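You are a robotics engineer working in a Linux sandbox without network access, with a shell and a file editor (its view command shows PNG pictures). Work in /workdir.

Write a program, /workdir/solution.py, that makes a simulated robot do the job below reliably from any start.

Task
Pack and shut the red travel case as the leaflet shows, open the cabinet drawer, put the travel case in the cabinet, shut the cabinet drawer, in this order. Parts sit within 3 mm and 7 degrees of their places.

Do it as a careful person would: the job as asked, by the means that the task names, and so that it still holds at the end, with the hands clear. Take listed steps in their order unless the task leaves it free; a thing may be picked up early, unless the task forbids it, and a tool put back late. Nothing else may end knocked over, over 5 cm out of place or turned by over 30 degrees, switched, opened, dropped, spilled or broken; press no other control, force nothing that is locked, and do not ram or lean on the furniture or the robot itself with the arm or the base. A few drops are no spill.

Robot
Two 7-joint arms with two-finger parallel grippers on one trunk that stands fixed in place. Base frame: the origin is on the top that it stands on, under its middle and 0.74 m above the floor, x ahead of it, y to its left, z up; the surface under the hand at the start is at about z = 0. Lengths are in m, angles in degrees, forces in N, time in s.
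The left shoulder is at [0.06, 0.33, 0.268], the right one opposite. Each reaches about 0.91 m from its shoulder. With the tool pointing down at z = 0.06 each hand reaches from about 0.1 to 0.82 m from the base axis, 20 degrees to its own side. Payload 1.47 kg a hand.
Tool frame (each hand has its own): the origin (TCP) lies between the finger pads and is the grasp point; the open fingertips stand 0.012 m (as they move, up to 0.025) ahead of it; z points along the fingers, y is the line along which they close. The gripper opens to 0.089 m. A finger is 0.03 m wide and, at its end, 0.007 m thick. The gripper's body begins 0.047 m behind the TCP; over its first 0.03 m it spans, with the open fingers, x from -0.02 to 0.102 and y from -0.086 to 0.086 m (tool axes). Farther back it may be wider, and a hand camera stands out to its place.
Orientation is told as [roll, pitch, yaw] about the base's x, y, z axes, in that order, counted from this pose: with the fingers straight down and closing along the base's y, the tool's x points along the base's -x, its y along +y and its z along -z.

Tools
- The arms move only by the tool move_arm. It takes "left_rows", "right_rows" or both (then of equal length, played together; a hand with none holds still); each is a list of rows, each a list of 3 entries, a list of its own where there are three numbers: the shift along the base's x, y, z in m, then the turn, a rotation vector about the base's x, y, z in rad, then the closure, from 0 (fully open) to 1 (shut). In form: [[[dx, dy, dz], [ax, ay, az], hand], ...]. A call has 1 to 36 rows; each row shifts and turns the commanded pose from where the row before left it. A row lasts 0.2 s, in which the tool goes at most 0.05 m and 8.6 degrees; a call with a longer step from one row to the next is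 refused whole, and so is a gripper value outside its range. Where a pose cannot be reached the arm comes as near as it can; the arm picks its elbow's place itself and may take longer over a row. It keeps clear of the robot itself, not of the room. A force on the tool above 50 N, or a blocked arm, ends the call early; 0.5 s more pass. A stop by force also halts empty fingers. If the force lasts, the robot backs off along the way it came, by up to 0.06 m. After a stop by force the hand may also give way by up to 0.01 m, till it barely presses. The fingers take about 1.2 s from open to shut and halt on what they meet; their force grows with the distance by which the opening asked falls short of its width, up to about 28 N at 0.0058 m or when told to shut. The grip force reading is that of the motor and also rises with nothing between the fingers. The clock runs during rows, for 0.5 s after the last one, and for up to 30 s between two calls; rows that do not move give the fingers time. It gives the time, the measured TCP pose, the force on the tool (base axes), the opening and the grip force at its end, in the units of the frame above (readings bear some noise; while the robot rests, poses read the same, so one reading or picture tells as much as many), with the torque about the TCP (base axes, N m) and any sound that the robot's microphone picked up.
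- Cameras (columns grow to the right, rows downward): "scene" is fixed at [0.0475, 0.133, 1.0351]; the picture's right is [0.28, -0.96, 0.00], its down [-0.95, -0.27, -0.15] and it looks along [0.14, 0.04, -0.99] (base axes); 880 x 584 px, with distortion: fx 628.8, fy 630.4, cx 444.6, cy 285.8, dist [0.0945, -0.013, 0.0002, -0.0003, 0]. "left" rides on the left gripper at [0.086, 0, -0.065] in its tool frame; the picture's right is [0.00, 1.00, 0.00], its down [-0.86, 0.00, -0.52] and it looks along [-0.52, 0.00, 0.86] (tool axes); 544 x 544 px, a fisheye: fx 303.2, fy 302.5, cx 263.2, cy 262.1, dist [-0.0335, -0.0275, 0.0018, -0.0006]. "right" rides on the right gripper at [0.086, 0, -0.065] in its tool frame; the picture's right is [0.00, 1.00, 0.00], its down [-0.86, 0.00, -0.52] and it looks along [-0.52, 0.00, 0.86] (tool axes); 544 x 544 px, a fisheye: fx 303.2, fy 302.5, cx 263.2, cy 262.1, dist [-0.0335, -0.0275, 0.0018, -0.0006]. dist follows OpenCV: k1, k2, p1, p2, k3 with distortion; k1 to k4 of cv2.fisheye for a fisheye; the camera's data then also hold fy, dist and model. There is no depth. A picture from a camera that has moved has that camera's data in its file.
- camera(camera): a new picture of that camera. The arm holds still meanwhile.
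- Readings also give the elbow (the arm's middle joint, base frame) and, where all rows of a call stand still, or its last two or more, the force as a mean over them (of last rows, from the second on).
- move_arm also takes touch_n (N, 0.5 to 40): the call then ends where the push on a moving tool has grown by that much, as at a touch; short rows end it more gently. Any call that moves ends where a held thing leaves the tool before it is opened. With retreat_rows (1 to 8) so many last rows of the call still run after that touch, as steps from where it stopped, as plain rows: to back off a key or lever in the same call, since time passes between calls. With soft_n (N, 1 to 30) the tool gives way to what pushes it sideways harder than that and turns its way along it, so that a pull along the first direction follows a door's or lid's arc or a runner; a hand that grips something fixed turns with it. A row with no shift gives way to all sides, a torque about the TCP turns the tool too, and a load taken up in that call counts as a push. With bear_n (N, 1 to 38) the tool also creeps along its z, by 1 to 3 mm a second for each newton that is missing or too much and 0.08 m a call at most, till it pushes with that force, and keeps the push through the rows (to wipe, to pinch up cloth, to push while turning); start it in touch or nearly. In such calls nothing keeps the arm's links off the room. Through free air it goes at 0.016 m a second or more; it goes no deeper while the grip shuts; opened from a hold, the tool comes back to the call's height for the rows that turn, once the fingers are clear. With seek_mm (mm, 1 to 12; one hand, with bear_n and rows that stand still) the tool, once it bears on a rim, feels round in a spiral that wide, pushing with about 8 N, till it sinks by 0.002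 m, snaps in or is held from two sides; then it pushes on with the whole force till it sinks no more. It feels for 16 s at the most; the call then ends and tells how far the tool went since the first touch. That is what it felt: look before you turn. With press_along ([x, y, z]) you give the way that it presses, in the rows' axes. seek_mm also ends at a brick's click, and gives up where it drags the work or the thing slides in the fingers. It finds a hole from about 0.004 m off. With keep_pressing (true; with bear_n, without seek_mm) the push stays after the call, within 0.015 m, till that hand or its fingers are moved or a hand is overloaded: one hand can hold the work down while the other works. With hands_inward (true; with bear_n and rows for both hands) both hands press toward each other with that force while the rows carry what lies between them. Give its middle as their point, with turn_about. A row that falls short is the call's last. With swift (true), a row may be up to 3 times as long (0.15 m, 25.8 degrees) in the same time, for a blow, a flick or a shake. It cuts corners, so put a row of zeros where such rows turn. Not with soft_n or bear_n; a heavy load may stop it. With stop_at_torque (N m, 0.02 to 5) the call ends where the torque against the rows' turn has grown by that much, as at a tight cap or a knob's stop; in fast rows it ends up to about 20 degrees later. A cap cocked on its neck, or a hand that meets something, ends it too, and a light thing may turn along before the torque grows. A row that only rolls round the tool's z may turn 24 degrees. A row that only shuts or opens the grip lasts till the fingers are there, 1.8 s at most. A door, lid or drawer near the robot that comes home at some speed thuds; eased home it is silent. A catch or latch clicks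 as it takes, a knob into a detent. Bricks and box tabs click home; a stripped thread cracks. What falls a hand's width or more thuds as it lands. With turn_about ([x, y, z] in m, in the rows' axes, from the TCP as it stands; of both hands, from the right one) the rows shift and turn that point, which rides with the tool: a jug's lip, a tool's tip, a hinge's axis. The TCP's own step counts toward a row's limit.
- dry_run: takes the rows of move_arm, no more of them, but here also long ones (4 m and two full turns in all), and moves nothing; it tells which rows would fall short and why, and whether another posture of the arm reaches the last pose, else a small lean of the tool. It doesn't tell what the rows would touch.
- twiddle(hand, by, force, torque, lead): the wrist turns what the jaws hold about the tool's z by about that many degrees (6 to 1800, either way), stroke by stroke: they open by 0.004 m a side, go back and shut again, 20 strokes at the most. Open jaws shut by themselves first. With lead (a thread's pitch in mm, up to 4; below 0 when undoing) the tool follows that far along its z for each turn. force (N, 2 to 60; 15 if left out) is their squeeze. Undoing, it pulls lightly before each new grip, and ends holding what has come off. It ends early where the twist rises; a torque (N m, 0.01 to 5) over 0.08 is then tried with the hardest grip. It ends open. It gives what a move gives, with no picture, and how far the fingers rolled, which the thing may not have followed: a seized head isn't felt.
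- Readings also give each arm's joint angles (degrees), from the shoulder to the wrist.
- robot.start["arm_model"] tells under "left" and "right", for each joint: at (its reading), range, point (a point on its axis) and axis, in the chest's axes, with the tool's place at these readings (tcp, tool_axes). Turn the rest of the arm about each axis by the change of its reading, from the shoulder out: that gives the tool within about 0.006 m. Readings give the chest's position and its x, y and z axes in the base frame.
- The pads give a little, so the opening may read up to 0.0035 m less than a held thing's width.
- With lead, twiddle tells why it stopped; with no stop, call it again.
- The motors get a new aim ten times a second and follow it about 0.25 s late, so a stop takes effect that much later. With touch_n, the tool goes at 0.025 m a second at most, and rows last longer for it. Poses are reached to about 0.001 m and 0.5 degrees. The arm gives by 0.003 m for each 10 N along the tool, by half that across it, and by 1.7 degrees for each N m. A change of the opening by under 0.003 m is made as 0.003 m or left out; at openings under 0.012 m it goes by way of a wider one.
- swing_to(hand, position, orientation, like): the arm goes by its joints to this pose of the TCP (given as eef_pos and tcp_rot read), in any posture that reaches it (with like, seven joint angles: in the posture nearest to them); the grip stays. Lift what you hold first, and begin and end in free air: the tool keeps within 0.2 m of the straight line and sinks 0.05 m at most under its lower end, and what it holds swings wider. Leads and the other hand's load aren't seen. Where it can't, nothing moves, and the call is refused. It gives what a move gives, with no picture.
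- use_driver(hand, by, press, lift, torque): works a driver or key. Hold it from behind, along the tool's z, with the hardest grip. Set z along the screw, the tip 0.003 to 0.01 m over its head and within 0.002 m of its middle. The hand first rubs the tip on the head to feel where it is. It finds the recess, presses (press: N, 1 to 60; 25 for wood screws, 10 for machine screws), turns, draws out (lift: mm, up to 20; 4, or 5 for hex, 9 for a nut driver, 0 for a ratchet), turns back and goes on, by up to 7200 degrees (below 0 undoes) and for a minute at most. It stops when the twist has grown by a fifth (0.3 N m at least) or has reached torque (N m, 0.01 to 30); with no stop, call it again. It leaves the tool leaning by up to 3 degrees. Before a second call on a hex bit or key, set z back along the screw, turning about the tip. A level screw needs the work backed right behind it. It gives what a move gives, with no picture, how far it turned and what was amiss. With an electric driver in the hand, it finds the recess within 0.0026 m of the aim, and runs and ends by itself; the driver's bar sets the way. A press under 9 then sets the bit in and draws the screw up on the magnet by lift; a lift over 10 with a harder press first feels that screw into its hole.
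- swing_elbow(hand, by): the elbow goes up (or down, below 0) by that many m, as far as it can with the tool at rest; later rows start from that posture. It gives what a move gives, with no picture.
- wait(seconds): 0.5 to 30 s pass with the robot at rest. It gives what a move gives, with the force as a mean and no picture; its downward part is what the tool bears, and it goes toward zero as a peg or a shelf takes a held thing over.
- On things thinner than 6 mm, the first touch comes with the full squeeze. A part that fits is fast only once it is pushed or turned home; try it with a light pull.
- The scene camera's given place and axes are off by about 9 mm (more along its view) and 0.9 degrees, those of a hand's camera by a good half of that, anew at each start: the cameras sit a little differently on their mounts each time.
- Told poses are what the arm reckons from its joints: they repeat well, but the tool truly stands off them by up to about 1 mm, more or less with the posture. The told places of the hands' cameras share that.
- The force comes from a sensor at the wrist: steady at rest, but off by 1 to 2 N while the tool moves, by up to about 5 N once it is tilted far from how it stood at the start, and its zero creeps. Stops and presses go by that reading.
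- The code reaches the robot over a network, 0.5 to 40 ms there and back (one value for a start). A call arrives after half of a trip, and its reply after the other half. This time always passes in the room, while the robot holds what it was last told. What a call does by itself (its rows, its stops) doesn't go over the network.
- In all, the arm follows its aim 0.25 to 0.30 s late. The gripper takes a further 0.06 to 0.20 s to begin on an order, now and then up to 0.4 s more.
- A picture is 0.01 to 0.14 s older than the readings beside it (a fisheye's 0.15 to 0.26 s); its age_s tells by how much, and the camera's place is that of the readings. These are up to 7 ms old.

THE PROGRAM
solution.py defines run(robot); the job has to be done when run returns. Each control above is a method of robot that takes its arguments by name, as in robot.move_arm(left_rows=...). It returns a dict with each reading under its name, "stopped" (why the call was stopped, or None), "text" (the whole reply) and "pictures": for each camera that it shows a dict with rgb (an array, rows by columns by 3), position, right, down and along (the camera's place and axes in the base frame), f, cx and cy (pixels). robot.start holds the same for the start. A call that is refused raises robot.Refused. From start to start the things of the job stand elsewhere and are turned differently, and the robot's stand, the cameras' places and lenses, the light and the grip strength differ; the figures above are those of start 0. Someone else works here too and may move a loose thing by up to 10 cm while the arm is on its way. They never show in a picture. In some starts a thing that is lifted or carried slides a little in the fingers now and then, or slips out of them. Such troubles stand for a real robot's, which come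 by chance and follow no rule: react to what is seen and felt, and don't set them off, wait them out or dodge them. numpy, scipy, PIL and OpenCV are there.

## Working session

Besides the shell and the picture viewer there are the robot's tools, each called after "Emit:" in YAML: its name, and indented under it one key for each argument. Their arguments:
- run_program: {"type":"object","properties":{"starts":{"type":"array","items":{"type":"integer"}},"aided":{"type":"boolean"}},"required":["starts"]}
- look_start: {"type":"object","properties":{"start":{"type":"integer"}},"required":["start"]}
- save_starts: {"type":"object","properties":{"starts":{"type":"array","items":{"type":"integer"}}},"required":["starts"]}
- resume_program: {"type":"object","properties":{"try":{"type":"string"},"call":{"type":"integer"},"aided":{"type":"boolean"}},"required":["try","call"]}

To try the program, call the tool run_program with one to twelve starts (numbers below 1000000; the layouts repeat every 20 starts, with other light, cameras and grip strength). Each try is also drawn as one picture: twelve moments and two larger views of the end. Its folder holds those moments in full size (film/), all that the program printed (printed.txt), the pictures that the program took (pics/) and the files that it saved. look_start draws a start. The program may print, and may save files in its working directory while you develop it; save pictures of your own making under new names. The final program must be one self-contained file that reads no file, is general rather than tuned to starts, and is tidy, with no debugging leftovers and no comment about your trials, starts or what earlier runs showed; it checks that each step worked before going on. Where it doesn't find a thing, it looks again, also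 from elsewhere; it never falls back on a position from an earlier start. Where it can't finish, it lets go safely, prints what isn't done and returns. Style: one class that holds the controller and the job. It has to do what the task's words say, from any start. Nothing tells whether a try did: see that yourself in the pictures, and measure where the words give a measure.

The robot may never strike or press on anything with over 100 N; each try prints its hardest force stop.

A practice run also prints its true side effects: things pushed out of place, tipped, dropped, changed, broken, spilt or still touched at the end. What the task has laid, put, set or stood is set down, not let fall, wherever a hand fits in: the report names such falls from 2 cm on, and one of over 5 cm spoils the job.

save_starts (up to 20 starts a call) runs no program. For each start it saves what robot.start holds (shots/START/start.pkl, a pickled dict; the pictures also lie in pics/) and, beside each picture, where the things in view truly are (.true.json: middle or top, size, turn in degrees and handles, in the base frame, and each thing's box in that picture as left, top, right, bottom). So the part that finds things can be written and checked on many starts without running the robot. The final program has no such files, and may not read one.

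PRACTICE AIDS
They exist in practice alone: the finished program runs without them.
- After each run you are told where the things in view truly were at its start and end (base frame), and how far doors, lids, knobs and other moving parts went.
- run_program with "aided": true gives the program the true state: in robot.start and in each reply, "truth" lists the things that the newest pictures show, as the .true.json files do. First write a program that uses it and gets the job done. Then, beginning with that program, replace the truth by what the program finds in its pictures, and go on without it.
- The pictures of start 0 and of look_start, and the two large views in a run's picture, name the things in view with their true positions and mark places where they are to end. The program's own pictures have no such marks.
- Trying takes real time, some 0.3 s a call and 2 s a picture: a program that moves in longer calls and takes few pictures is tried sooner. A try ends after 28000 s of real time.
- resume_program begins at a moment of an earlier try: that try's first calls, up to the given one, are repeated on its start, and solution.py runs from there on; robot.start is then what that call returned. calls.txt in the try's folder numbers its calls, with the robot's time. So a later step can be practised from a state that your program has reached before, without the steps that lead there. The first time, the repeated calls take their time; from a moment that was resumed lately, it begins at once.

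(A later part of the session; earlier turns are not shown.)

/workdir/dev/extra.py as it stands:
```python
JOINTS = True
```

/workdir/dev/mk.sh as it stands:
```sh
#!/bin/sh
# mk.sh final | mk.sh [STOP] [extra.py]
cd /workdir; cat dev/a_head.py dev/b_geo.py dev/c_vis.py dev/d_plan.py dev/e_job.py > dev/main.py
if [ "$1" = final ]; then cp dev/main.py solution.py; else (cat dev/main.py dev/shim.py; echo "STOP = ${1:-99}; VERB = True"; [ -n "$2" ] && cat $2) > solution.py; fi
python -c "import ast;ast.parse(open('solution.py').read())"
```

```bash
cd /workdir && sed -n 341,680p dev/e_job.py
```

```text
                               clearance(footprint('case', asides), self.obstacles('case')).min(-1)], 0)
                self.move_case(asides[np.argmax(np.minimum(free, 15) - np.linalg.norm(asides - case, axis=1) / 50)])
            self.drag_rest(rest)
        self.move_case(case)

    def move_case(self, goal):
        """Carry the open case by its hinge, beside the tools if it holds any."""
        for _ in range(3):
            self.locate('right', 'case')
            off = self.things['case'] - goal
            if np.linalg.norm(off[:2]) < 8 and abs(wrap(off[2])) < 5:
                return
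            x, flip = grid((38,) if self.laid else (5, 38, -48), (0, 180))
            here, there = hinge_grip(self.things['case'], x, flip), hinge_grip(goal, x, flip)
            plans = np.stack([raised(here, 25), here], 1)
            ending = np.minimum(room('right', there, self.obstacles('case')), 15)
            index = self.approach('right', plans, ['case'], abs(x) / 10 - ending)
            self.grasp('right', here[index], 26, 7)
            self.carry('right', 'case', goal, there[index], 15)
            self.release('right', 22)
        raise Setback('the case does not stay where it is put')

    def carry(self, hand, name, goal, pose, height):
        """Lift the grasped case, take it to a place and lower it till it stands."""
        width = self.gap(hand)
        self.take_along(hand, name)
        try:
            self.move(hand, raised(self.aim[hand], 12), 5)
            self.approach(hand, raised(pose, height), [name, 'drawer', 'cabinet'], pace=25)
            if abs(self.gap(hand) - width) > 3:
                raise Setback('the case has slipped')
            self.move(hand, raised(pose, -2), 3, touch=3)
        finally:
            self.things[name] = goal + np.r_[self.aim[hand][:2] - pose[:2], self.aim[hand][3] - pose[3]]

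    def drag_rest(self, goal):
        """Slide the rest over the table by the end of its rails."""
        for _ in range(3):
            self.locate('right', 'rest', 230)
            start = self.things['rest']
            goal = np.r_[goal[:2], start[2] + wrap(2 * (goal[2] - start[2])) / 2]
            if np.linalg.norm(start - goal) < 8:
                return
            plans = [rest_grip(sweep(start, goal), end, flip) for end, flip in product((1, -1), (0, 180))]
            plan = plans[self.approach('right', [[raised(plan[0], 30), *plan] for plan in plans], ['rest'])]
            self.grasp('right', plan[0], 62, 41)
            self.homes.setdefault('rest', start)
            self.things['rest'] = goal
            self.move('right', plan, 5, touch=12)
            self.release('right', 55)
        raise Setback('the rest does not stay where it is put')

    # --------------------------------------------------------------------------------- packing

    def feel_level(self):
        """Touch the floor of the case, to know heights as the right arm tells them."""
        self.fingers('right', 0)
        pose = at(self.things['case'], 35, -29, BASE_FLOOR + fingertip(0))
        self.approach('right', [raised(pose, 20), pose], ['case'])
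        self.level = self.touch_down('right', pose) - pose[2]
        self.release('right', 30)

    def pack(self, tool):
        """Bring a tool from the rest under its loop."""
        self.park('left')
        if tool.name not in self.laid:
            self.pick(tool)
            try:
                self.lay(tool)
            finally:
                if len(self.load['right']) and tool.name not in self.laid:
                    self.put_on_rest(tool, tool.grip[0])
        self.push_home(tool)
        self.lost.clear()

    def pick(self, tool):
        """Take a tool from its berth. One that fell is first brought back there and turned as it had
        lain: it is upside down if it looks unlike its portrait, unless its other face did more so."""
        other_face = 0
        for _ in range(8):
            view, place = self.inspect(tool)
            if place is None or abs(wrap(place[2] - self.things['rest'][2])) > 90:
                other_face = unlike = 0
                if not self.retrieve(tool, self.find(tool) if place is None else np.r_[place, RAIL_TOP, 0]):
                    continue
                place = shifted(self.things['rest'], 0, tool.berth)
                self.move('right', at(place, tool.grip[0], 0, 90))
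            else:
                unlike = unlikeness(view, tool, place, self.portraits.setdefault(tool.name, portrait(view, tool, place)))
            self.lift(tool, place)
            if self.edgewise(tool):
                self.turn_over(tool, 1)
            elif unlike > max(.1, .8 * other_face):
                self.turn_over(tool, 2)
                other_face = unlike
            else:
                return
            self.put_on_rest(tool, tool.grip[0])
        raise Setback(f'the {tool.name} does not lie as it should')

    def inspect(self, tool):
        """A view of a tool's berth, and the tool's place if it lies flat there, either way round."""
        for again in (False, True):
            if again:
                self.locate('right', 'rest', 230)
            berth = shifted(self.things['rest'], 0, tool.berth)
            self.approach('right', at(berth, tool.grip[0], 0, 90))
            self.fingers('right', tool.width + 14)
            view = self.picture('right')
            (ahead, score), (behind, rival) = (match([view], tool.name, berth + [0, 0, turn], (10, 8), 10, RAIL_TOP)
                                               for turn in (0, 180))
            if max(score, rival) > .43:
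                return view, behind if rival > score and self.lost else ahead
        return view, None

    def lift(self, tool, place):
        """Feel for the rails beside a tool in its berth, and take it by its rear end."""
        (grip_x, grip_z), gap = tool.grip, tool.width + 14
        self.fingers('right', gap)
        pose = at(place, 28, 0, RAIL_TOP + fingertip(gap))
        self.move('right', raised(pose, 12), 15)
        rail = self.touch_down('right', pose)
        self.move('right', [raised(self.aim['right'], 1), at(place, grip_x, 0, rail + max(grip_z, 1)),
                            at(place, grip_x, 0, rail + grip_z)], 8)
        self.pinch(tool, grip_x, self.pose('right')[2] - rail + fingertip(gap))

    def pinch(self, tool, x, depth):
        """Close on a tool whose underside is that far ahead of the TCP, and raise it."""
        if not .5 < self.fingers('right', 0) < tool.width + 2.5:
            raise Setback(f'the grip missed the {tool.name}')
        self.load['right'] = [[x + side * tool.length / 2, 0, depth] for side in (1, -1)]
        self.move('right', raised(self.aim['right'], 20), 6)

    def edgewise(self, tool):
        return self.gap('right') < (tool.width + tool.height) / 2

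    def surroundings(self, tool):
        """The loops and the other tools, as boxes."""
        case, boxes = self.things['case'], []
        for other in TOOLS:
            packed = other.name in self.laid
            place = shifted(case, LOOP_X, other.lane) if packed else shifted(self.things['rest'], -1, other.berth)
            x, y, low = other.length / 2 + 3, other.width / 2 + 2.5, other.floor if packed else RAIL_TOP
            boxes += [(place, -x, x, -y, y, low, low + other.height)] * (other is not tool)
        return boxes + [(case, -28, -15.5, -54, 54, 5, 11)]

    def find(self, tool):
        """Look for a stray tool: where something left a hand, round its berth and round the case."""
        self.locate('right', 'case')
        self.fingers('right', 0)
        case, rest, known = self.things['case'], self.things['rest'], self.surroundings(tool)

        def seek(centre, span, reach):
            views = [oddities(self.look('right', [*shifted(centre + [0, 0, turn], span / 4)[:2], 0], span), case, rest, known)
                     for turn in (0, 120, 240)]
            return find_stray(views, tool, centre, reach, relief(case, rest) + known, self.obstacles('case', 'rest'))

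        finds = []
        for centre in [*self.lost[-1:], shifted(rest, 0, tool.berth), case, shifted(rest, -90), shifted(rest, 110)]:
            with suppress(Setback):
                finds.append(seek(centre, 190, 100))
                if finds[-1][1] > .3:
                    break
        lie, score = max(finds, key=lambda entry: entry[1], default=(None, 0))
        if score < .1:
            raise Setback(f'the {tool.name} is not to be seen')
        return seek(lie[:3], 140, 10)[0]

    def retrieve(self, tool, lie):
        """Lay a stray tool in its berth, and tell whether it lies there on its edge. One that may
        not come to be level in the hand is laid on the bare table instead, to be taken anew."""
        boxes = relief(self.things['case'], self.things['rest']) + self.surroundings(tool)
        poses, x, gap, above = map(np.array, zip(*stray_grips(tool, lie, boxes)))
        poses, flip = raised(poses, self.level), (poses[:, 3] - lie[2]).round()
        berths = at(self.things['rest'], x, tool.berth, 45, flip)
        cost = (3 * np.clip(above, -1, 6) ** 2 * np.sign(above) + abs(x - 5) / 3 - gap / 2 + abs(poses[:, 4]) / 2
                - np.minimum(room('right', berths, self.obstacles('rest')), 15))
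        index = self.approach('right', np.stack([raised(poses, 25), poses], 1), ['case', 'rest'], cost)
        pose, x, flip = poses[index], x[index], flip[index]
        self.fingers('right', gap[index])
        self.trim('right')
        self.move('right', raised(pose, -1.5), 1.5, touch=2)
        self.lost.append(lie[:3])
        self.pinch(tool, -x if flip else x, self.pose('right')[2] - self.level - lie[3])
        if lie[4] or pose[4] or lie[3] not in (0, RAIL_TOP):
            return self.put_on_table(x, flip)
        edgewise = self.edgewise(tool)
        self.put_on_rest(tool, x, flip)
        return edgewise

    def put_on_table(self, x, flip):
        """Lay the tool that is held at that x on a free spot nearby."""
        places = spots((-60, -90, -120))
        poses = at(places, x, 0, fingertip(0) + self.level, flip)
        free = np.minimum(clearance(footprint('shut case', places), self.things).min(-1), room('right', poses, self.things))
        cost = np.linalg.norm(places[:, :2] - self.aim['right'][:2], axis=1) / 20 - np.minimum(free, 25)
        index = self.approach('right', np.stack([raised(poses, 30), poses], 1), cost=cost, pace=30)
        self.move('right', poses[index], 2, touch=6)
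        self.release('right', self.gap('right') + 14)
        self.lost.append(places[index])

    def turn_over(self, tool, quarters):
        """Turn the held tool about its length: the left hand takes it end on and spins it between
        the right hand's open fingers, a quarter turn at a time."""
        ends = np.array(self.load['right'])
        point = max(tool.grip[0] - 6, 21), 0, ends[0, 2] - (tool.width if self.edgewise(tool) else tool.height) / 2
        holds = grid(range(240, 361, 40), range(-160, 41, 40), (120, 170), (-75, -90, -105), [45], [0]).T
        takes = np.array([spindle(hold, point) for hold in holds])
        margins = np.minimum(room('left', takes, self.things).min(1), room('right', holds, self.things))
        index = self.approach('right', holds[:, None], cost=holds[:, 2] / 5 - np.minimum(margins, 55), pace=30)
        before, take, spun = takes[index]
        self.fingers('left', 24)
        self.approach('left', takes[index])
        self.move('left', take, 10)
        self.trim('left')
        ends[:, 2] = PINCH + tool.height / 2
        for _ in range(quarters):
            self.take_over('left', ends)
            self.move('left', spun)
            self.move('right', by(holds[index], [0, 0, PINCH - point[2]]))
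            self.take_over('right', ends)
            self.move('left', take)
        self.move('left', before, 15)
        self.park('left')

    def take_over(self, hand, load):
        if self.fingers(hand, 0) < .5:
            raise Setback(f'the {hand} hand missed the tool')
        self.load = {hand: load, OTHER[hand]: []}
        self.fingers(OTHER[hand], 24)

    def put_on_rest(self, tool, x, flip=0):
        """Lay the tool that is held at that x in its berth."""
        pose = at(self.things['rest'], x, tool.berth, RAIL_TOP + self.level + self.load['right'][0][2], flip)
        self.approach('right', [raised(pose, 20), pose], ['rest'], pace=30)
        self.move('right', raised(pose, -1), 3, touch=2)
        self.release('right', self.gap('right') + 12)

    def tip_in_hand(self, view, tool):
        """The underside of the held tool's tip, in the tool frame."""
        pose, depth = self.pose('right'), self.load['right'][0][2]
        held = np.r_[pose[:2], pose[3]]
        place, score = match([on_red(view)], tool.name, shifted(held, -tool.grip[0]), (8, 2), 0, pose[2] - depth)
        if score < .25 or self.gap('right') < max(tool.width - 4, .8):
            raise Setback(f'the {tool.name} is not in the hand as it should be')
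        x, y = local(held, shifted(place, -tool.length / 2))
        return np.array([-x, y, depth])

    def lay(self, tool):
        """Slide the tip of the held tool into its loop and let it lie on the case's floor."""
        self.approach('right', at(self.things['case'], 68, -28.8, 64), pace=35)
        view = self.picture('right')
        tip = self.tip_in_hand(view, tool)
        if self.follow_case(view) is not view:
            self.approach('right', at(self.things['case'], 68, -28.8, 64), pace=35)
        floor = tool.floor + self.level
        depth, first, last, skew = tool.feed

        def tip_at(inside, z, pitch=first, yaw=.7 * skew):
            return by(at(self.things['case'], LOOP_MOUTH - inside, tool.lane, z, yaw, pitch), tip)

        self.move('right', tip_at(-3, floor + 4), 10)
        self.trim('right')
        self.move('right', tip_at(-3, floor - 1), 1, touch=1.5)
        self.laid.add(tool.name)
        if self.move('right', [tip_at(min(depth, 14), floor - .5), tip_at(depth, floor - .3, last, skew)], 2, touch=5):
            self.move('right', raised(self.aim['right'], .5))
        self.release('right', max(12, tool.width + 3.5))

    def lie_of(self, tool):
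        """Look where a tool lies in or near its lane, in the case's frame."""
        view = self.follow_case(self.look('right', at(self.things['case'], -5, tool.lane, 10)[:3], 150))
        case = self.things['case']
        lining = at(case, *grid(np.linspace(-66, 66, 5), np.sign(tool.lane) * np.array([4, 53.5]), [RIM]))
        loop = at(case, *grid((-27.5, -16), (tool.lane - 9, tool.lane + 9), (tool.floor, tool.floor + tool.height + 2)))
        view = masked(on_red(view), covered(view, lining[:, :3]) * (1 - covered(view, loop[:, :3])))
        place, score = match([view], tool.name, shifted(case, 0, tool.lane), (34, 5), 10, tool.floor)
        if score < .2:
            self.laid.remove(tool.name)
            raise Setback(f'the {tool.name} is not in its lane')
        return np.r_[local(case, place), wrap(place[2] - case[2])]

    def push_home(self, tool):
        """Push a laid tool through its loop till it is seen to be in its place. The pushes aim
        a little short, since a tool is hard to bring back."""
        goal, before = LOOP_X + tool.heel[0], np.inf
        for count in range(8):
            lie = self.lie_of(tool)
            left = lie[0] - LOOP_X
            if left < 1.1 + .15 * count and np.hypot(left, lie[1] - tool.lane) < 2.2 + .05 * count and abs(lie[2]) < 5.5:
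                return
            if abs(left) < 6 and (count and left < 0 or abs(before - left) < 2):
                goal -= left - .7
            before = left
            if left < 0 or lie[0] + tool.heel[0] > 58:
                self.drag(tool, lie, 1.5 - left if left < 0 else -15)
            else:
                self.push(tool, lie, goal)
        raise Setback(f'the {tool.name} does not go into its place')

    @contextmanager
    def case_held(self, forward):
        """Have the left hand bear on the case: on its front rims against a forward push, else
        on the floor behind them, between the lanes."""
        over = holder(self.things['case'], -72 if forward else -49.5, 25)
        away = by(over, [0, 0, 45])
        self.fingers('left', 58 if forward else 34)
        self.approach('left', [away, over], ['case'])
        self.move('left', over, 15)
        if not self.move('left', raised(over, -17), 1.5, touch=3):
            raise Setback('the left hand missed the case')
        self.move('left', raised(self.aim['left'], -3))
        yield
        self.move('left', [over, away], 12)
        self.park('left')

    def push(self, tool, lie, goal):
        """Push a tool's rear end to a goal with the back of a finger, steering it onto the middle
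        of its lane. A rear end close to the wall is started with the other finger outside the wall."""
        heel_x, heel_y, _ = shifted(lie, tool.heel[0])
        gap, goal = (0, goal) if heel_x < 50 else (24, 42)
        start = heel_x + min(((53.4 if gap == 0 else 60.4) - heel_x) / 2, 5)
        steer = np.clip(1.45 * (tool.lane - heel_y), -9, 9)
        y = np.sign(tool.lane) * np.clip(abs(tool.lane) - 4, 21 + abs(steer) / 2, 36 - abs(steer) / 2)
        z = tool.floor + tool.heel[1] + self.level + fingertip(gap)
        xs = np.array([start, start, heel_x, (heel_x + 3 * goal) / 4, goal]) + FINGER + gap / 2
        plans = np.array([at(self.things['case'], xs, y + steer * np.array([-.5, -.5, -.5, .5, .5]),
                             z + np.array([15, 0, 0, 0, 0]), yaw) for yaw in (-90, 90)])
        plan = plans[self.approach('right', plans, ['case'])]
        ahead = unit(plan[2] - plan[1])
        self.fingers('right', gap)
        with self.case_held(True):
            case, _ = fit(self.picture('right'), 'case', self.things['case']) or (self.things['case'], None)
            plan[:, :2] += (shifted(case, heel_x, y) - shifted(self.things['case'], heel_x, y))[:2]
            self.things['case'] = case
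            self.move('right', plan[0], 5)
            self.trim('right')
            for _ in range(4):
                if not self.move('right', plan[1], 2, touch=2):
                    break
```

```bash
cd /workdir && sed -n 681,990p dev/e_job.py; cat dev/shim.py
```

```text
                plan[2:, 2] = self.aim['right'][2] + .4
                if plan[2, 2] < z + tool.height + .5:
                    break
                plan[1] += 1.2 * ahead
                plan[2:, 2] = z
                self.move('right', [raised(self.aim['right'], 2), raised(plan[1], 11)], 4)
            self.move('right', plan[2:], 2, touch=8)
            back = self.aim['right'] - 2 * ahead
            self.move('right', [back, raised(back, 25)], 12)

    def drag(self, tool, lie, way):
        """Slide a tool along its lane with an edge of the fingertips pressed on its back."""
        x, y, _ = shifted(lie, min(tool.heel[0] - 5, 55 - lie[0]))
        z = tool.floor + tool.height + self.level
        turn, lean = grid((0, 20, -20, 35, -35), (25, 15))[..., None]
        plans = by(at(self.things['case'], x + np.array([0, 0, way]), y, z + np.array([15, 0, 0]), 180 + turn, -lean),
                   [14, 0, fingertip(0)])
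        plan = plans[self.approach('right', plans, ['case'], (abs(turn) / 5 - lean / 2)[:, 0])]
        self.fingers('right', 0)
        with self.case_held(way < 0):
            self.trim('right')
            plan[1:, 2] = self.touch_down('right', plan[1]) - 5
            self.move('right', plan[1], 2)
            self.shove('right', plan[2])
            self.move('right', raised(self.aim['right'], np.array([6, 25])), 8)

    def check_packing(self):
        """Look at each tool once more, and see to any that has shifted since it was packed."""
        for tool in TOOLS:
            x, y, yaw = self.lie_of(tool) if tool.name in self.laid else np.full(3, np.inf)
            if np.hypot(x - LOOP_X, y - tool.lane) > 2.7 or abs(yaw) > 6.5:
                self.pack(tool)

    # --------------------------------------------------------------------------------- the lid

    def shut_case(self):
        """Swing the lid over and press it home, till the case is seen and felt to be shut."""
        hand = 'right'
        for _ in range(4):
            seen = self.sight_case(hand)
            if seen == 'case':
                hand = self.make_room_for_lid()
                self.raise_lid(hand)
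            elif seen and self.press_lid(hand):
                return
            self.lower_lid(hand)
        raise Setback('the lid does not shut')

    def sight_case(self, hand):
        """Look at the case and keep it under the name of the state that it is seen in. Gives that
        name, or None if it looks neither open nor shut, as when its lid stands."""
        self.park(OTHER[hand])
        state = 'case' if 'case' in self.things else 'shut case'
        hinge = shifted(self.things[state], 0, HALF * (state == 'shut case'))
        for span, reach in ((220, 60), (340, 170)):
            view = self.look(hand, at(hinge, 0, -15, 10)[:3], span)
            for name, place in (('case', hinge), ('shut case', shifted(hinge, 0, -HALF))):
                place = self.recognise(view, name, place, reach)
                if place is not None:
                    self.things = {**self.obstacles('case', 'shut case'), name: place}
                    return name
        if state == 'case':
            raise Setback('the case is not to be seen')

    def make_room_for_lid(self):
        """Move the case unless a hand has good room to swing its lid, and that has not failed there
        again and again. Gives the hand that is to do it."""
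        others, case = self.obstacles('case'), self.things['case']
        cases = np.vstack([case, spots(range(-180, 180, 15))])
        free = np.minimum(clearance(footprint('case', cases), others).min(-1) - 10,
                          np.max([room('right', hinge_grip(cases, 38, flip), others) for flip in (0, 180)], 0))
        free[0] = np.inf
        worth = np.minimum([lid_room(hand, cases, others) for hand in SIDE], np.minimum(free, 22))
        worth -= remoteness(cases, case) / 30 + sum(5 * (remoteness(cases, place) < 40) for place in self.swung)
        worth[:, 0] += 5
        for side, index in zip(*np.unravel_index(np.argsort(-worth, None)[:8], worth.shape)):
            hand, arcs = list(SIDE)[side], lid_arcs(cases[index], 6)
            self.park(OTHER[hand])
            self.untwist(hand)
            if any(self.route(hand, arc[0], arc) for arc in arcs[arc_room(hand, arcs, others) > 0]):
                if index:
                    self.park('left')
                    self.move_case(cases[index])
                return hand
        raise Setback('there is no room to swing the lid')

    def raise_lid(self, hand):
        """Pinch the lid's end wall and swing it up till it stands. The hand turns before it leans,
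        since both at once would fling the elbow aside."""
        self.park(OTHER[hand])
        self.locate(hand, 'case')
        case = self.things['case']
        self.swung.append(case)
        arcs = lid_arcs(case, 6)
        arc = arcs[self.approach(hand, arcs, ['case'], -np.minimum(arc_room(hand, arcs, self.obstacles('case')), 22))]
        self.fingers(hand, 13)
        self.approach(hand, arc[1:], ['case'])
        self.grasp(hand, arc[2], 13, 2.5, .5)
        self.things = {**self.obstacles('case'), 'shut case': shifted(case, 0, -HALF)}
        self.move(hand, arc[3:-2], 5, touch=10)
        self.fingers(hand, 13)
        self.move(hand, withdrawal(self.aim[hand], 18), 12)

    def lower_lid(self, hand):
        """With a finger on either side of the standing lid's edge, tip it over and ease it down."""
        hinge = shifted(self.things['shut case'], 0, HALF)
        starts = at(hinge, 35, -3, 62, np.array([0, 180]))
        flip = 180 * self.approach(hand, np.stack([raised(starts, 50), starts], 1), ['shut case'])
        self.fingers(hand, 80)
        if self.move(hand, starts[flip // 180], 6, touch=3):
            raise Setback('the fingers met the lid on the way down')
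        self.fingers(hand, 45)
        for ajar in (78, 66, 54, 44, 36, 30, 25, 21):
            pose, self.opening[hand] = astride(hinge, ajar, flip)
            self.move(hand, pose, 4)
        aside = raised(self.aim[hand], 0)
        aside[:2] = shifted(np.r_[aside[:2], hinge[2]], 0, -5)[:2]
        self.move(hand, [aside, raised(aside, 50)], 4)

    def press_lid(self, hand):
        """Press on the lid near its clasp, and tell whether it lies as low as a shut lid does."""
        self.fingers(hand, 0)
        poses = at(self.things['shut case'], 0, -8, SHUT_HEIGHT + fingertip(0), np.arange(0, 360, 90))
        pose = poses[self.approach(hand, np.stack([raised(poses, 60), poses], 1), ['shut case'])]
        shut = not self.move(hand, raised(pose, 4), 5, touch=3) and self.move(hand, raised(pose, -5), 1.5, touch=3)
        if shut:
            self.move(hand, raised(self.aim[hand], -3), 1.5)
        self.move(hand, raised(pose, 60), 15)
        return shut

    # ----------------------------------------------------------------------------- the cabinet

    def out(self):
        return -local(self.things['cabinet'], self.things['drawer'])[1]

    def read_drawer(self, hand):
        """Look where the cabinet stands and how far its drawer is out."""
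        self.park(OTHER[hand])
        for span, reach in ((290, 30), (350, 120), (250, 120)):
            view = self.look(hand, at(self.things['cabinet'], 0, -85 - self.out() / 2, 44)[:3], span)
            cabinet = self.recognise(view, 'cabinet' if self.out() > 30 else 'shut cabinet', self.things['cabinet'], reach)
            if cabinet is not None:
                for part, y, out, play, least in (('drawer', -88, 78, 62, .45), ('knob', -109.5, 8, 10, .25)):
                    place, score = match([view], part, shifted(cabinet, 0, y - out), (0, play), 0)
                    if score > least:
                        out = np.clip(y - local(cabinet, place)[1], 0, DRAWER_TRAVEL)
                        self.things.update(cabinet=cabinet, drawer=shifted(cabinet, 0, -out))
                        return
        raise Setback('the drawer is not to be seen')

    def nudge_cabinet(self):
        """If the robot is in the drawer's way, slide the cabinet back a little by the shut drawer's knob."""
        for _ in range(2):
            cabinet = self.things['cabinet']
            moved = np.linalg.norm((cabinet - self.homes.setdefault('cabinet', cabinet))[:2])
            behind = clearance(footprint('cabinet', cabinet), self.obstacles('cabinet', 'drawer'), ()).min()
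            way = min(DRAWER_TRAVEL + 2 - drawer_limit(cabinet), 41 - moved, behind - 5)
            if way > 3:
                self.read_drawer(self.stroke(0, way))

    def clear_drawers_way(self):
        """Have the shut case lie clear of the drawer, where a hand that reaches into it can take it."""
        self.read_drawer('left')
        self.nudge_cabinet()
        cabinet = self.things['cabinet']
        out = min(drawer_limit(cabinet), DRAWER_TRAVEL)
        others = {**self.obstacles('shut case'), 'drawer': shifted(cabinet, 0, -out)}
        places = np.vstack([self.things['shut case'], spots(range(-90, 90, 30))])
        reaching = [np.minimum(body_room(hand, places, 0, others),
                               body_room(hand, berth_in_drawer(cabinet, out), DRAWER_FLOOR, {})) for hand in SIDE]
        free = np.minimum(np.max(reaching, 0), clearance(footprint('shut case', places), others).min(-1) - 15)
        if free[0] < 8:
            now = self.obstacles('shut case')
            carrying = np.array([body_room(hand, places, 0, now) for hand in SIDE])
            carrying = np.minimum(carrying, carrying[:, :1])
            best = np.argmax(np.minimum(np.minimum(free, carrying.max(0)), 20)
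                             - np.linalg.norm(places[:, :2] - places[0, :2], axis=1) / 40)
            hand = list(SIDE)[carrying[:, best].argmax()]
            self.put(hand, self.sight_shut_case(hand), places[best], 0, 15)
            self.sight_shut_case(hand)

    def slide_drawer(self, opening):
        """Pull the drawer out as far as it comes, or push it home; with a new grip where room ends."""
        hand, before = 'left', -np.inf
        for _ in range(5):
            self.read_drawer(hand)
            goal = min(drawer_limit(self.things['cabinet']), DRAWER_TRAVEL) if opening else 0
            at_stop = abs(self.out() - before) < 2 and (self.out() > 100 if opening else self.out() < 5)
            if abs(self.out() - goal) < 2.5 or at_stop:
                return
            before, hand = self.out(), self.stroke(goal)
        raise Setback('the drawer does not go all the way')

    def stroke(self, goal, beyond=0.):
        """Slide the drawer toward a goal with one grip, and the cabinet so far beyond. Gives the hand."""
        cabinet, start = self.things['cabinet'], self.out()
        inward = at(cabinet, 0, 1) - at(cabinet)
        for hand, poses, gap, width, out in drawer_strokes(cabinet, start, goal, self.obstacles('drawer'))[:30]:
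            self.park(OTHER[hand])
            self.untwist(hand)
            if self.travel(hand, withdrawal(poses[0], 45)[0], [*poses, *withdrawal(poses[-1] + beyond * inward, 45)]):
                self.grasp(hand, poses[0], gap, width)
                end = self.aim[hand] + (start - out) * inward
                self.things.update(cabinet=shifted(cabinet, 0, beyond), drawer=shifted(cabinet, 0, beyond - out))
                if beyond:
                    self.shove(hand, end + beyond * inward)
                elif not self.move(hand, end - np.clip(start - out, -6, 6) * inward, 5, touch=7):
                    self.move(hand, end + {0: 4, DRAWER_TRAVEL: -2}.get(out, 0) * inward, 1, touch=4)
                self.fingers(hand, gap)
                self.move(hand, withdrawal(self.aim[hand], 45), 15)
                return hand
        raise Setback('no hand reaches the drawer')

    def sight_shut_case(self, hand):
        """Look at the shut case and give the height of its underside; after a fall, feel for that."""
        self.park(OTHER[hand])
        base = DRAWER_FLOOR * (distance(at(self.things['shut case']), 'drawer', self.things['drawer']) < 0)
        self.locate(hand, 'shut case', 200, base)
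        if self.lost:
            self.fingers(hand, 0)
            poses = at(self.things['shut case'], 0, 0, 105 + fingertip(0), np.arange(0, 360, 45))
            self.move(hand, raised(poses[self.approach(hand, poses[:, None])], -82), 3, touch=2)
            base = max(self.pose(hand)[2] - fingertip(0) - SHUT_HEIGHT, 0)
            self.move(hand, raised(self.aim[hand], 60), 15)
            self.locate(hand, 'shut case', 200, base)
        return base

    def put(self, hand, base, goal, floor, height):
        """Take the shut case across its width, and set it down on a floor from that height."""
        flip, turn, pitch = grid((0, 180), (0, 180), BODY_PITCHES)
        here, there = body_grip(self.things['shut case'], base, flip, pitch), body_grip(goal, floor, flip + turn, pitch)
        ending = np.minimum(room(hand, there, {} if floor else self.obstacles('shut case')), 25)
        swing = np.array([abs(winding(hand, a) - winding(hand, b))[0] for a, b in zip(here, there)])
        above, gap, but = (35, 75, ['shut case']) if base < 5 else (60, 66, ['shut case', 'drawer'])
        index = self.approach(hand, np.stack([raised(here, above), here], 1), but, pitch / 10 + swing / 30 - ending)
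        self.grasp(hand, here[index], gap, 56)
        self.lost.clear()
        self.carry(hand, 'shut case', goal + [0, 0, turn[index]], there[index], height)
        self.release(hand, 63, height + 30)

    def stow_case(self):
        """Set the shut case down in the open drawer, and see that it lies there."""
        berth = berth_in_drawer(self.things['cabinet'], self.out())
        margins = {hand: min(body_room(hand, self.things['shut case'], 0, self.obstacles('shut case')),
                             body_room(hand, berth, DRAWER_FLOOR, {})) for hand in SIDE}
        hand = max(margins, key=margins.get)
        self.read_drawer(hand)
        for _ in range(3):
            base = self.sight_shut_case(hand)
            x, y = local(self.things['drawer'], footprint('shut case', self.things['shut case']))
            if abs(base - DRAWER_FLOOR) < 6 and abs(x).max() < 110 and y.min() > -80:
                del self.things['shut case']
                return
            self.put(hand, base, berth_in_drawer(self.things['cabinet'], self.out()), DRAWER_FLOOR, 53)
        raise Setback('the case does not lie in the drawer')

    # --------------------------------------------------------------------------------- the job

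    def tidy_up(self):
        """Slide the rest back to where it stood, and take the hands away."""
        self.park('left')
        if 'rest' in self.homes:
            self.drag_rest(self.homes['rest'])
        self.park('right')

    def steps(self):
        return [('find the things', self.survey),
                ("calibrate the right hand's camera", partial(self.calibrate, 'right')),
                ('make room to work', self.arrange),
                ('feel the height of the case', self.feel_level),
                ("calibrate the left hand's camera", partial(self.calibrate, 'left')),
                *[(f'pack the {tool.name}', partial(self.pack, tool)) for tool in TOOLS],
                ('check the packing', self.check_packing),
                ('shut the case', self.shut_case),
                ("clear the drawer's way", self.clear_drawers_way),
                ('open the drawer', partial(self.slide_drawer, True)),
                ('put the case in the drawer', self.stow_case),
                ('shut the drawer', partial(self.slide_drawer, False)),
                ('tidy up', self.tidy_up)]

    def recover(self, afresh):
        """Let go after a setback and, to start afresh, bring both arms into a plain posture."""
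        swings = [partial(self.swing_up, hand, 370, 330 * SIDE[hand]) for hand in SIDE if afresh]
        for action in [self.let_go, *swings]:
            with suppress(Setback, self.robot.Refused):
                action()

    def run(self):
        steps = self.steps()
        for index, (name, step) in enumerate(steps):
            for attempt in range(6):
                try:
                    step()
                    break
                except (Setback, self.robot.Refused, LookupError, ValueError) as setback:
                    print(f'{name}: {setback}')
                    self.recover(attempt % 2)
            else:
                print('Not done: ' + ', '.join(name for name, _ in steps[index:]))
                return
        print('Done.')


def run(robot):
    Job(robot).run()


import re, pickle, time as _time, traceback
JOINTS = False
np.set_printoptions(precision=1, suppress=True, linewidth=200)
_match, _solve, _fit = match, solve, fit
def match(views, name, centre, reach, spread, base=0.):
    r = _match(views, name, centre, reach, spread, base)
    print('    match', name, r[0], 'd', np.r_[local(np.asarray(centre), r[0]), r[0][2] - centre[2]], '%.2f' % r[1])
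    if 'n' in views[-1]:
        with open('marks.txt', 'a') as f: f.write(repr((views[-1]['n'], name, r[0].tolist(), float(base), float(r[1]), views[-1]['mount'].tolist())) + '\n')
    return r
def solve(views, *a):
    r = _solve(views, *a)
    if len(views) > 1: print('    solve', r[0], r[1].round(2).tolist(), '%.2f' % r[2])
    return r
def fit(view, name, place, freedom=0):
    r = _fit(view, name, place, freedom)
    print('    fit', name, r and (r[0], len(r[1][0])))
    return r
_stray = find_stray
def find_stray(views, tool, centre, reach, *a):
    r = _stray(views, tool, centre, reach, *a); print('    stray', reach, r[0], '%.2f' % r[1]); return r
_unl = unlikeness
def unlikeness(*a):
    r = _unl(*a); print('   unlike %.3f' % r); return r
class Counting:
    def __init__(s, r): s.r = r; s.n = 0; s.start = s.last = r.start; s.Refused = r.Refused
    def __getattr__(s, k):
        def f(**a):
            s.n += 1
            try: r = getattr(s.r, k)(**a)
            except s.Refused as e: print('    REFUSED', k, str(e)[:200]); raise
            if k == 'dry_run' and 'short' in r['text']: print('    DRY', r['text'].replace('\n', ' ')[:700])
            if k == 'swing_to': print('    swing', a['hand'], np.int32(s.last[a['hand'] + '_joint angles']), np.int32(r[a['hand'] + '_joint angles']), r['stopped'] or '')
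            if 'left_joint angles' in r: s.last = r
            return r
        return f
RESUME = None
class Dbg(Job):
    n = first = 0
    def truth(self, reply):
        t = reply.get('truth')
        if t:
            moved = []
            for x in (t['things'] if isinstance(t, dict) else t):
                o = self.T.get(x['name']); self.T[x['name']] = x
                if o and 'centre' in x and 'elastic' not in x['name'] and 'lid' not in x['name']:
                    d = 1000 * (np.array(x['centre']) - o['centre']); a = wrap(x.get('yaw', 0) - o.get('yaw', 0))
                    if np.linalg.norm(d) > 3 or abs(a) > 3: moved.append('%s %s %d' % (x['name'].split()[-1][:4] + x['name'][0], np.int32(d.round()), a))
            if moved: print('    MOVED', '; '.join(moved))
    def picture(self, hand):
        self.readings = self.robot.wait(seconds=.6)
        reply = self.robot.camera(camera=hand); self.truth(reply)
        p = reply['pictures'][hand]; Dbg.n += 1
        v = make_view(p, self.pose(hand), self.gap(hand), self.mount[hand]); v['n'] = Dbg.n
        pickle.dump(({k: x for k, x in p.items() if k != 'rgb'}, cv2.imencode('.jpg', p['rgb'], [1, 97, cv2.IMWRITE_JPEG_SAMPLING_FACTOR, cv2.IMWRITE_JPEG_SAMPLING_FACTOR_444])[1], self.pose(hand), self.gap(hand), self.mount[hand], dict(self.things), dict(self.T)), open('v%03d.pkl' % Dbg.n, 'wb'))
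        print('  pic', Dbg.n, hand, self.pose(hand), 'j', np.int32(self.readings[hand + '_joint angles']), 't=%.0f' % self.readings['time'])
        return v
    def move(self, hand, poses, pace=45., touch=None):
        try: r = super().move(hand, poses, pace, touch)
        except Setback:
            print('    FAILED', hand, self.pose(hand), 'to', np.atleast_2d(poses)[-1], 'j', np.int32(self.readings[hand + '_joint angles']), re.findall(r'[^\n]*short by[^\n]*', self.readings['text'])[:1]); raise
        if JOINTS: print('    j', hand, self.pose(hand), np.int32(self.readings[hand + '_joint angles']))
        snd = [l for l in self.readings['text'].split('\n') if 'sound' in l or 'thud' in l or 'click' in l]
        if touch or snd or False:
            c = self.things.get('case', self.things.get('shut case')); p = self.pose(hand)
            print('    touch', hand, r, p, 'off', p[:3] - np.atleast_2d(poses)[-1][:3], 'F', np.array(self.readings[hand + '_ft_force']), 'gap %.1f' % self.gap(hand), snd or '', str(self.readings['stopped'])[:60] if r and VERB else '')
        return r
    def lie_of(self, tool):
        r = super().lie_of(tool)
        T = {k: v for k, v in self.T.items()}
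        t = [v for k, v in T.items() if k.endswith(tool.name)]; c = T.get('travel case')
        if t and c:
            g = lambda v: np.r_[1000 * np.array(v['centre'][:2]), v['yaw']]
            try: h = shifted(g(c), 0, 29.3); print('    true lie', np.r_[local(h, g(t[0])), wrap(g(t[0])[2] - h[2])])
            except Exception as e: print('    ', t, e)
        return r
    def tr(self, tool):
        for k, v in self.T.items():
            if k.endswith(tool.name): print('   TRUE', tool.name, 1000 * np.array(v['centre']), v['yaw'], 'tilt', v.get('tilt'))
    def inspect(self, tool):
        r = super().inspect(tool); self.tr(tool); return r
    def find(self, tool):
        r = super().find(tool); self.tr(tool); return r
    def reaches(self, hand, poses):
        r = super().reaches(hand, poses)
        if not r: print('    dry run fails', hand, poses[0], poses[-1])
        return r
    def fingers(self, hand, gap):
        was = self.opening[hand]; r = super().fingers(hand, gap)
        if gap == 0 and was != 0: print('    closed', hand, self.pose(hand), 'gap %.1f' % r, 'grip', self.readings[hand + '_grasp_force'], 'F', np.array(self.readings[hand + '_ft_force']), 'j', np.int32(self.readings[hand + '_joint angles']))
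        return r
    def run(self):
        self.T = {}; self.robot = Counting(self.robot)
        if RESUME:
            self.robot.n, self.first, state = RESUME; self.__dict__.update(pickle.loads(state))
            self.lost = []; self.swung = []
            if getattr(self, 'home', None) is not None: self.homes['rest'] = self.home
        for name in SHOW:
            def wrapped(*a, _f=getattr(self, name), _n=name):
                r = _f(*a); print('  ' + _n, getattr(a[-1], 'name', '') if a else '', r); return r
            setattr(self, name, wrapped)
        super().run()
    def steps(self):
        def wrap_step(index, name, step):
            def f():
                state = {k: v for k, v in self.__dict__.items() if k not in ['robot', 'readings', 'T', 'first'] + SHOW}
                with open('states.txt', 'a') as o: o.write(repr((self.robot.n, index, pickle.dumps(state))) + '\n')
                print('==', index, name, 'call', self.robot.n, 't=%.0f' % self.readings['time'], 'real %.0f' % (_time.time() - T0)); step()
                if name.startswith('feel'): print('  level', self.level)
            return name, f
        return [wrap_step(i, *s) for i, s in enumerate(super().steps())][self.first:STOP]
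SHOW = ['find', 'retrieve', 'drag', 'plan_table', 'tip_in_hand', 'lie_of', 'sight_case', 'make_room_for_lid', 'press_lid', 'stroke', 'sight_shut_case']
def run(robot):
    global T0; T0 = _time.time()
    import sys, io
    log = open('log.txt', 'w'); out = sys.stdout
    class Tee:
        line = ''
        def write(s, t):
            log.write(t); log.flush(); s.line += t
            if s.line.endswith('\n'):
                if not s.line.startswith((' ', '==')): out.write(s.line)
                s.line = ''
        def flush(s): pass
    sys.stdout = Tee()
    try: Dbg(robot).run()
    finally: sys.stdout = out
```

```bash
cd /workdir && mv dev/extra.py dev/x_joints.py && dev/mk.sh && cat dev/lg.sh dev/rec.sh && dev/lg.sh 079 "" 170 | tail -60
```

```text
#!/bin/sh
# lg.sh RUN[_START] [pattern] [width]: compact log
case $1 in *_*) d=/workdir/runs/$(printf %03d ${1%_*})_start${1#*_};; *) d=$(ls -d /workdir/runs/$(printf %03d $1)_*);; esac
grep -E "${2:-.}" $d/log.txt | sed -e 's/stopped in row.*//' -e 's/  */ /g' -e 's/\[ /[/g' -e 's/ \]/]/g' -e 's/touch //' -e 's/ right/ R/; s/ left/ L/; s/False/-/; s/True/HIT/' | cut -c1-${3:-130}
#!/bin/sh
/workdir/dev/lg.sh $1 "TRUE|^[a-z]|closed|stray|unlike|retrieve|^Trace" 150 | sed -e 's/closed \(.\) \[.* \([-0-9.]*\) [-0-9.]* [-0-9.]* [-0-9.]*\] gap \([0-9.]*\) grip.*/\1@\2:\3/' -e 's/TRUE [a-z ]*/T/' -e 's/stray//' -e 's/unlike/u/' -e 's/R@[0-9][0-9][0-9][0-9.]*:0.0//' | tr '\n' ' ' | sed -e 's/  */ /g' -e 's/pack the/\n&/g'; echodev/lg.sh: line 3: printf: 079: invalid octal number
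grep: /workdir/runs/007_start1/log.txt: No such file or directory
```

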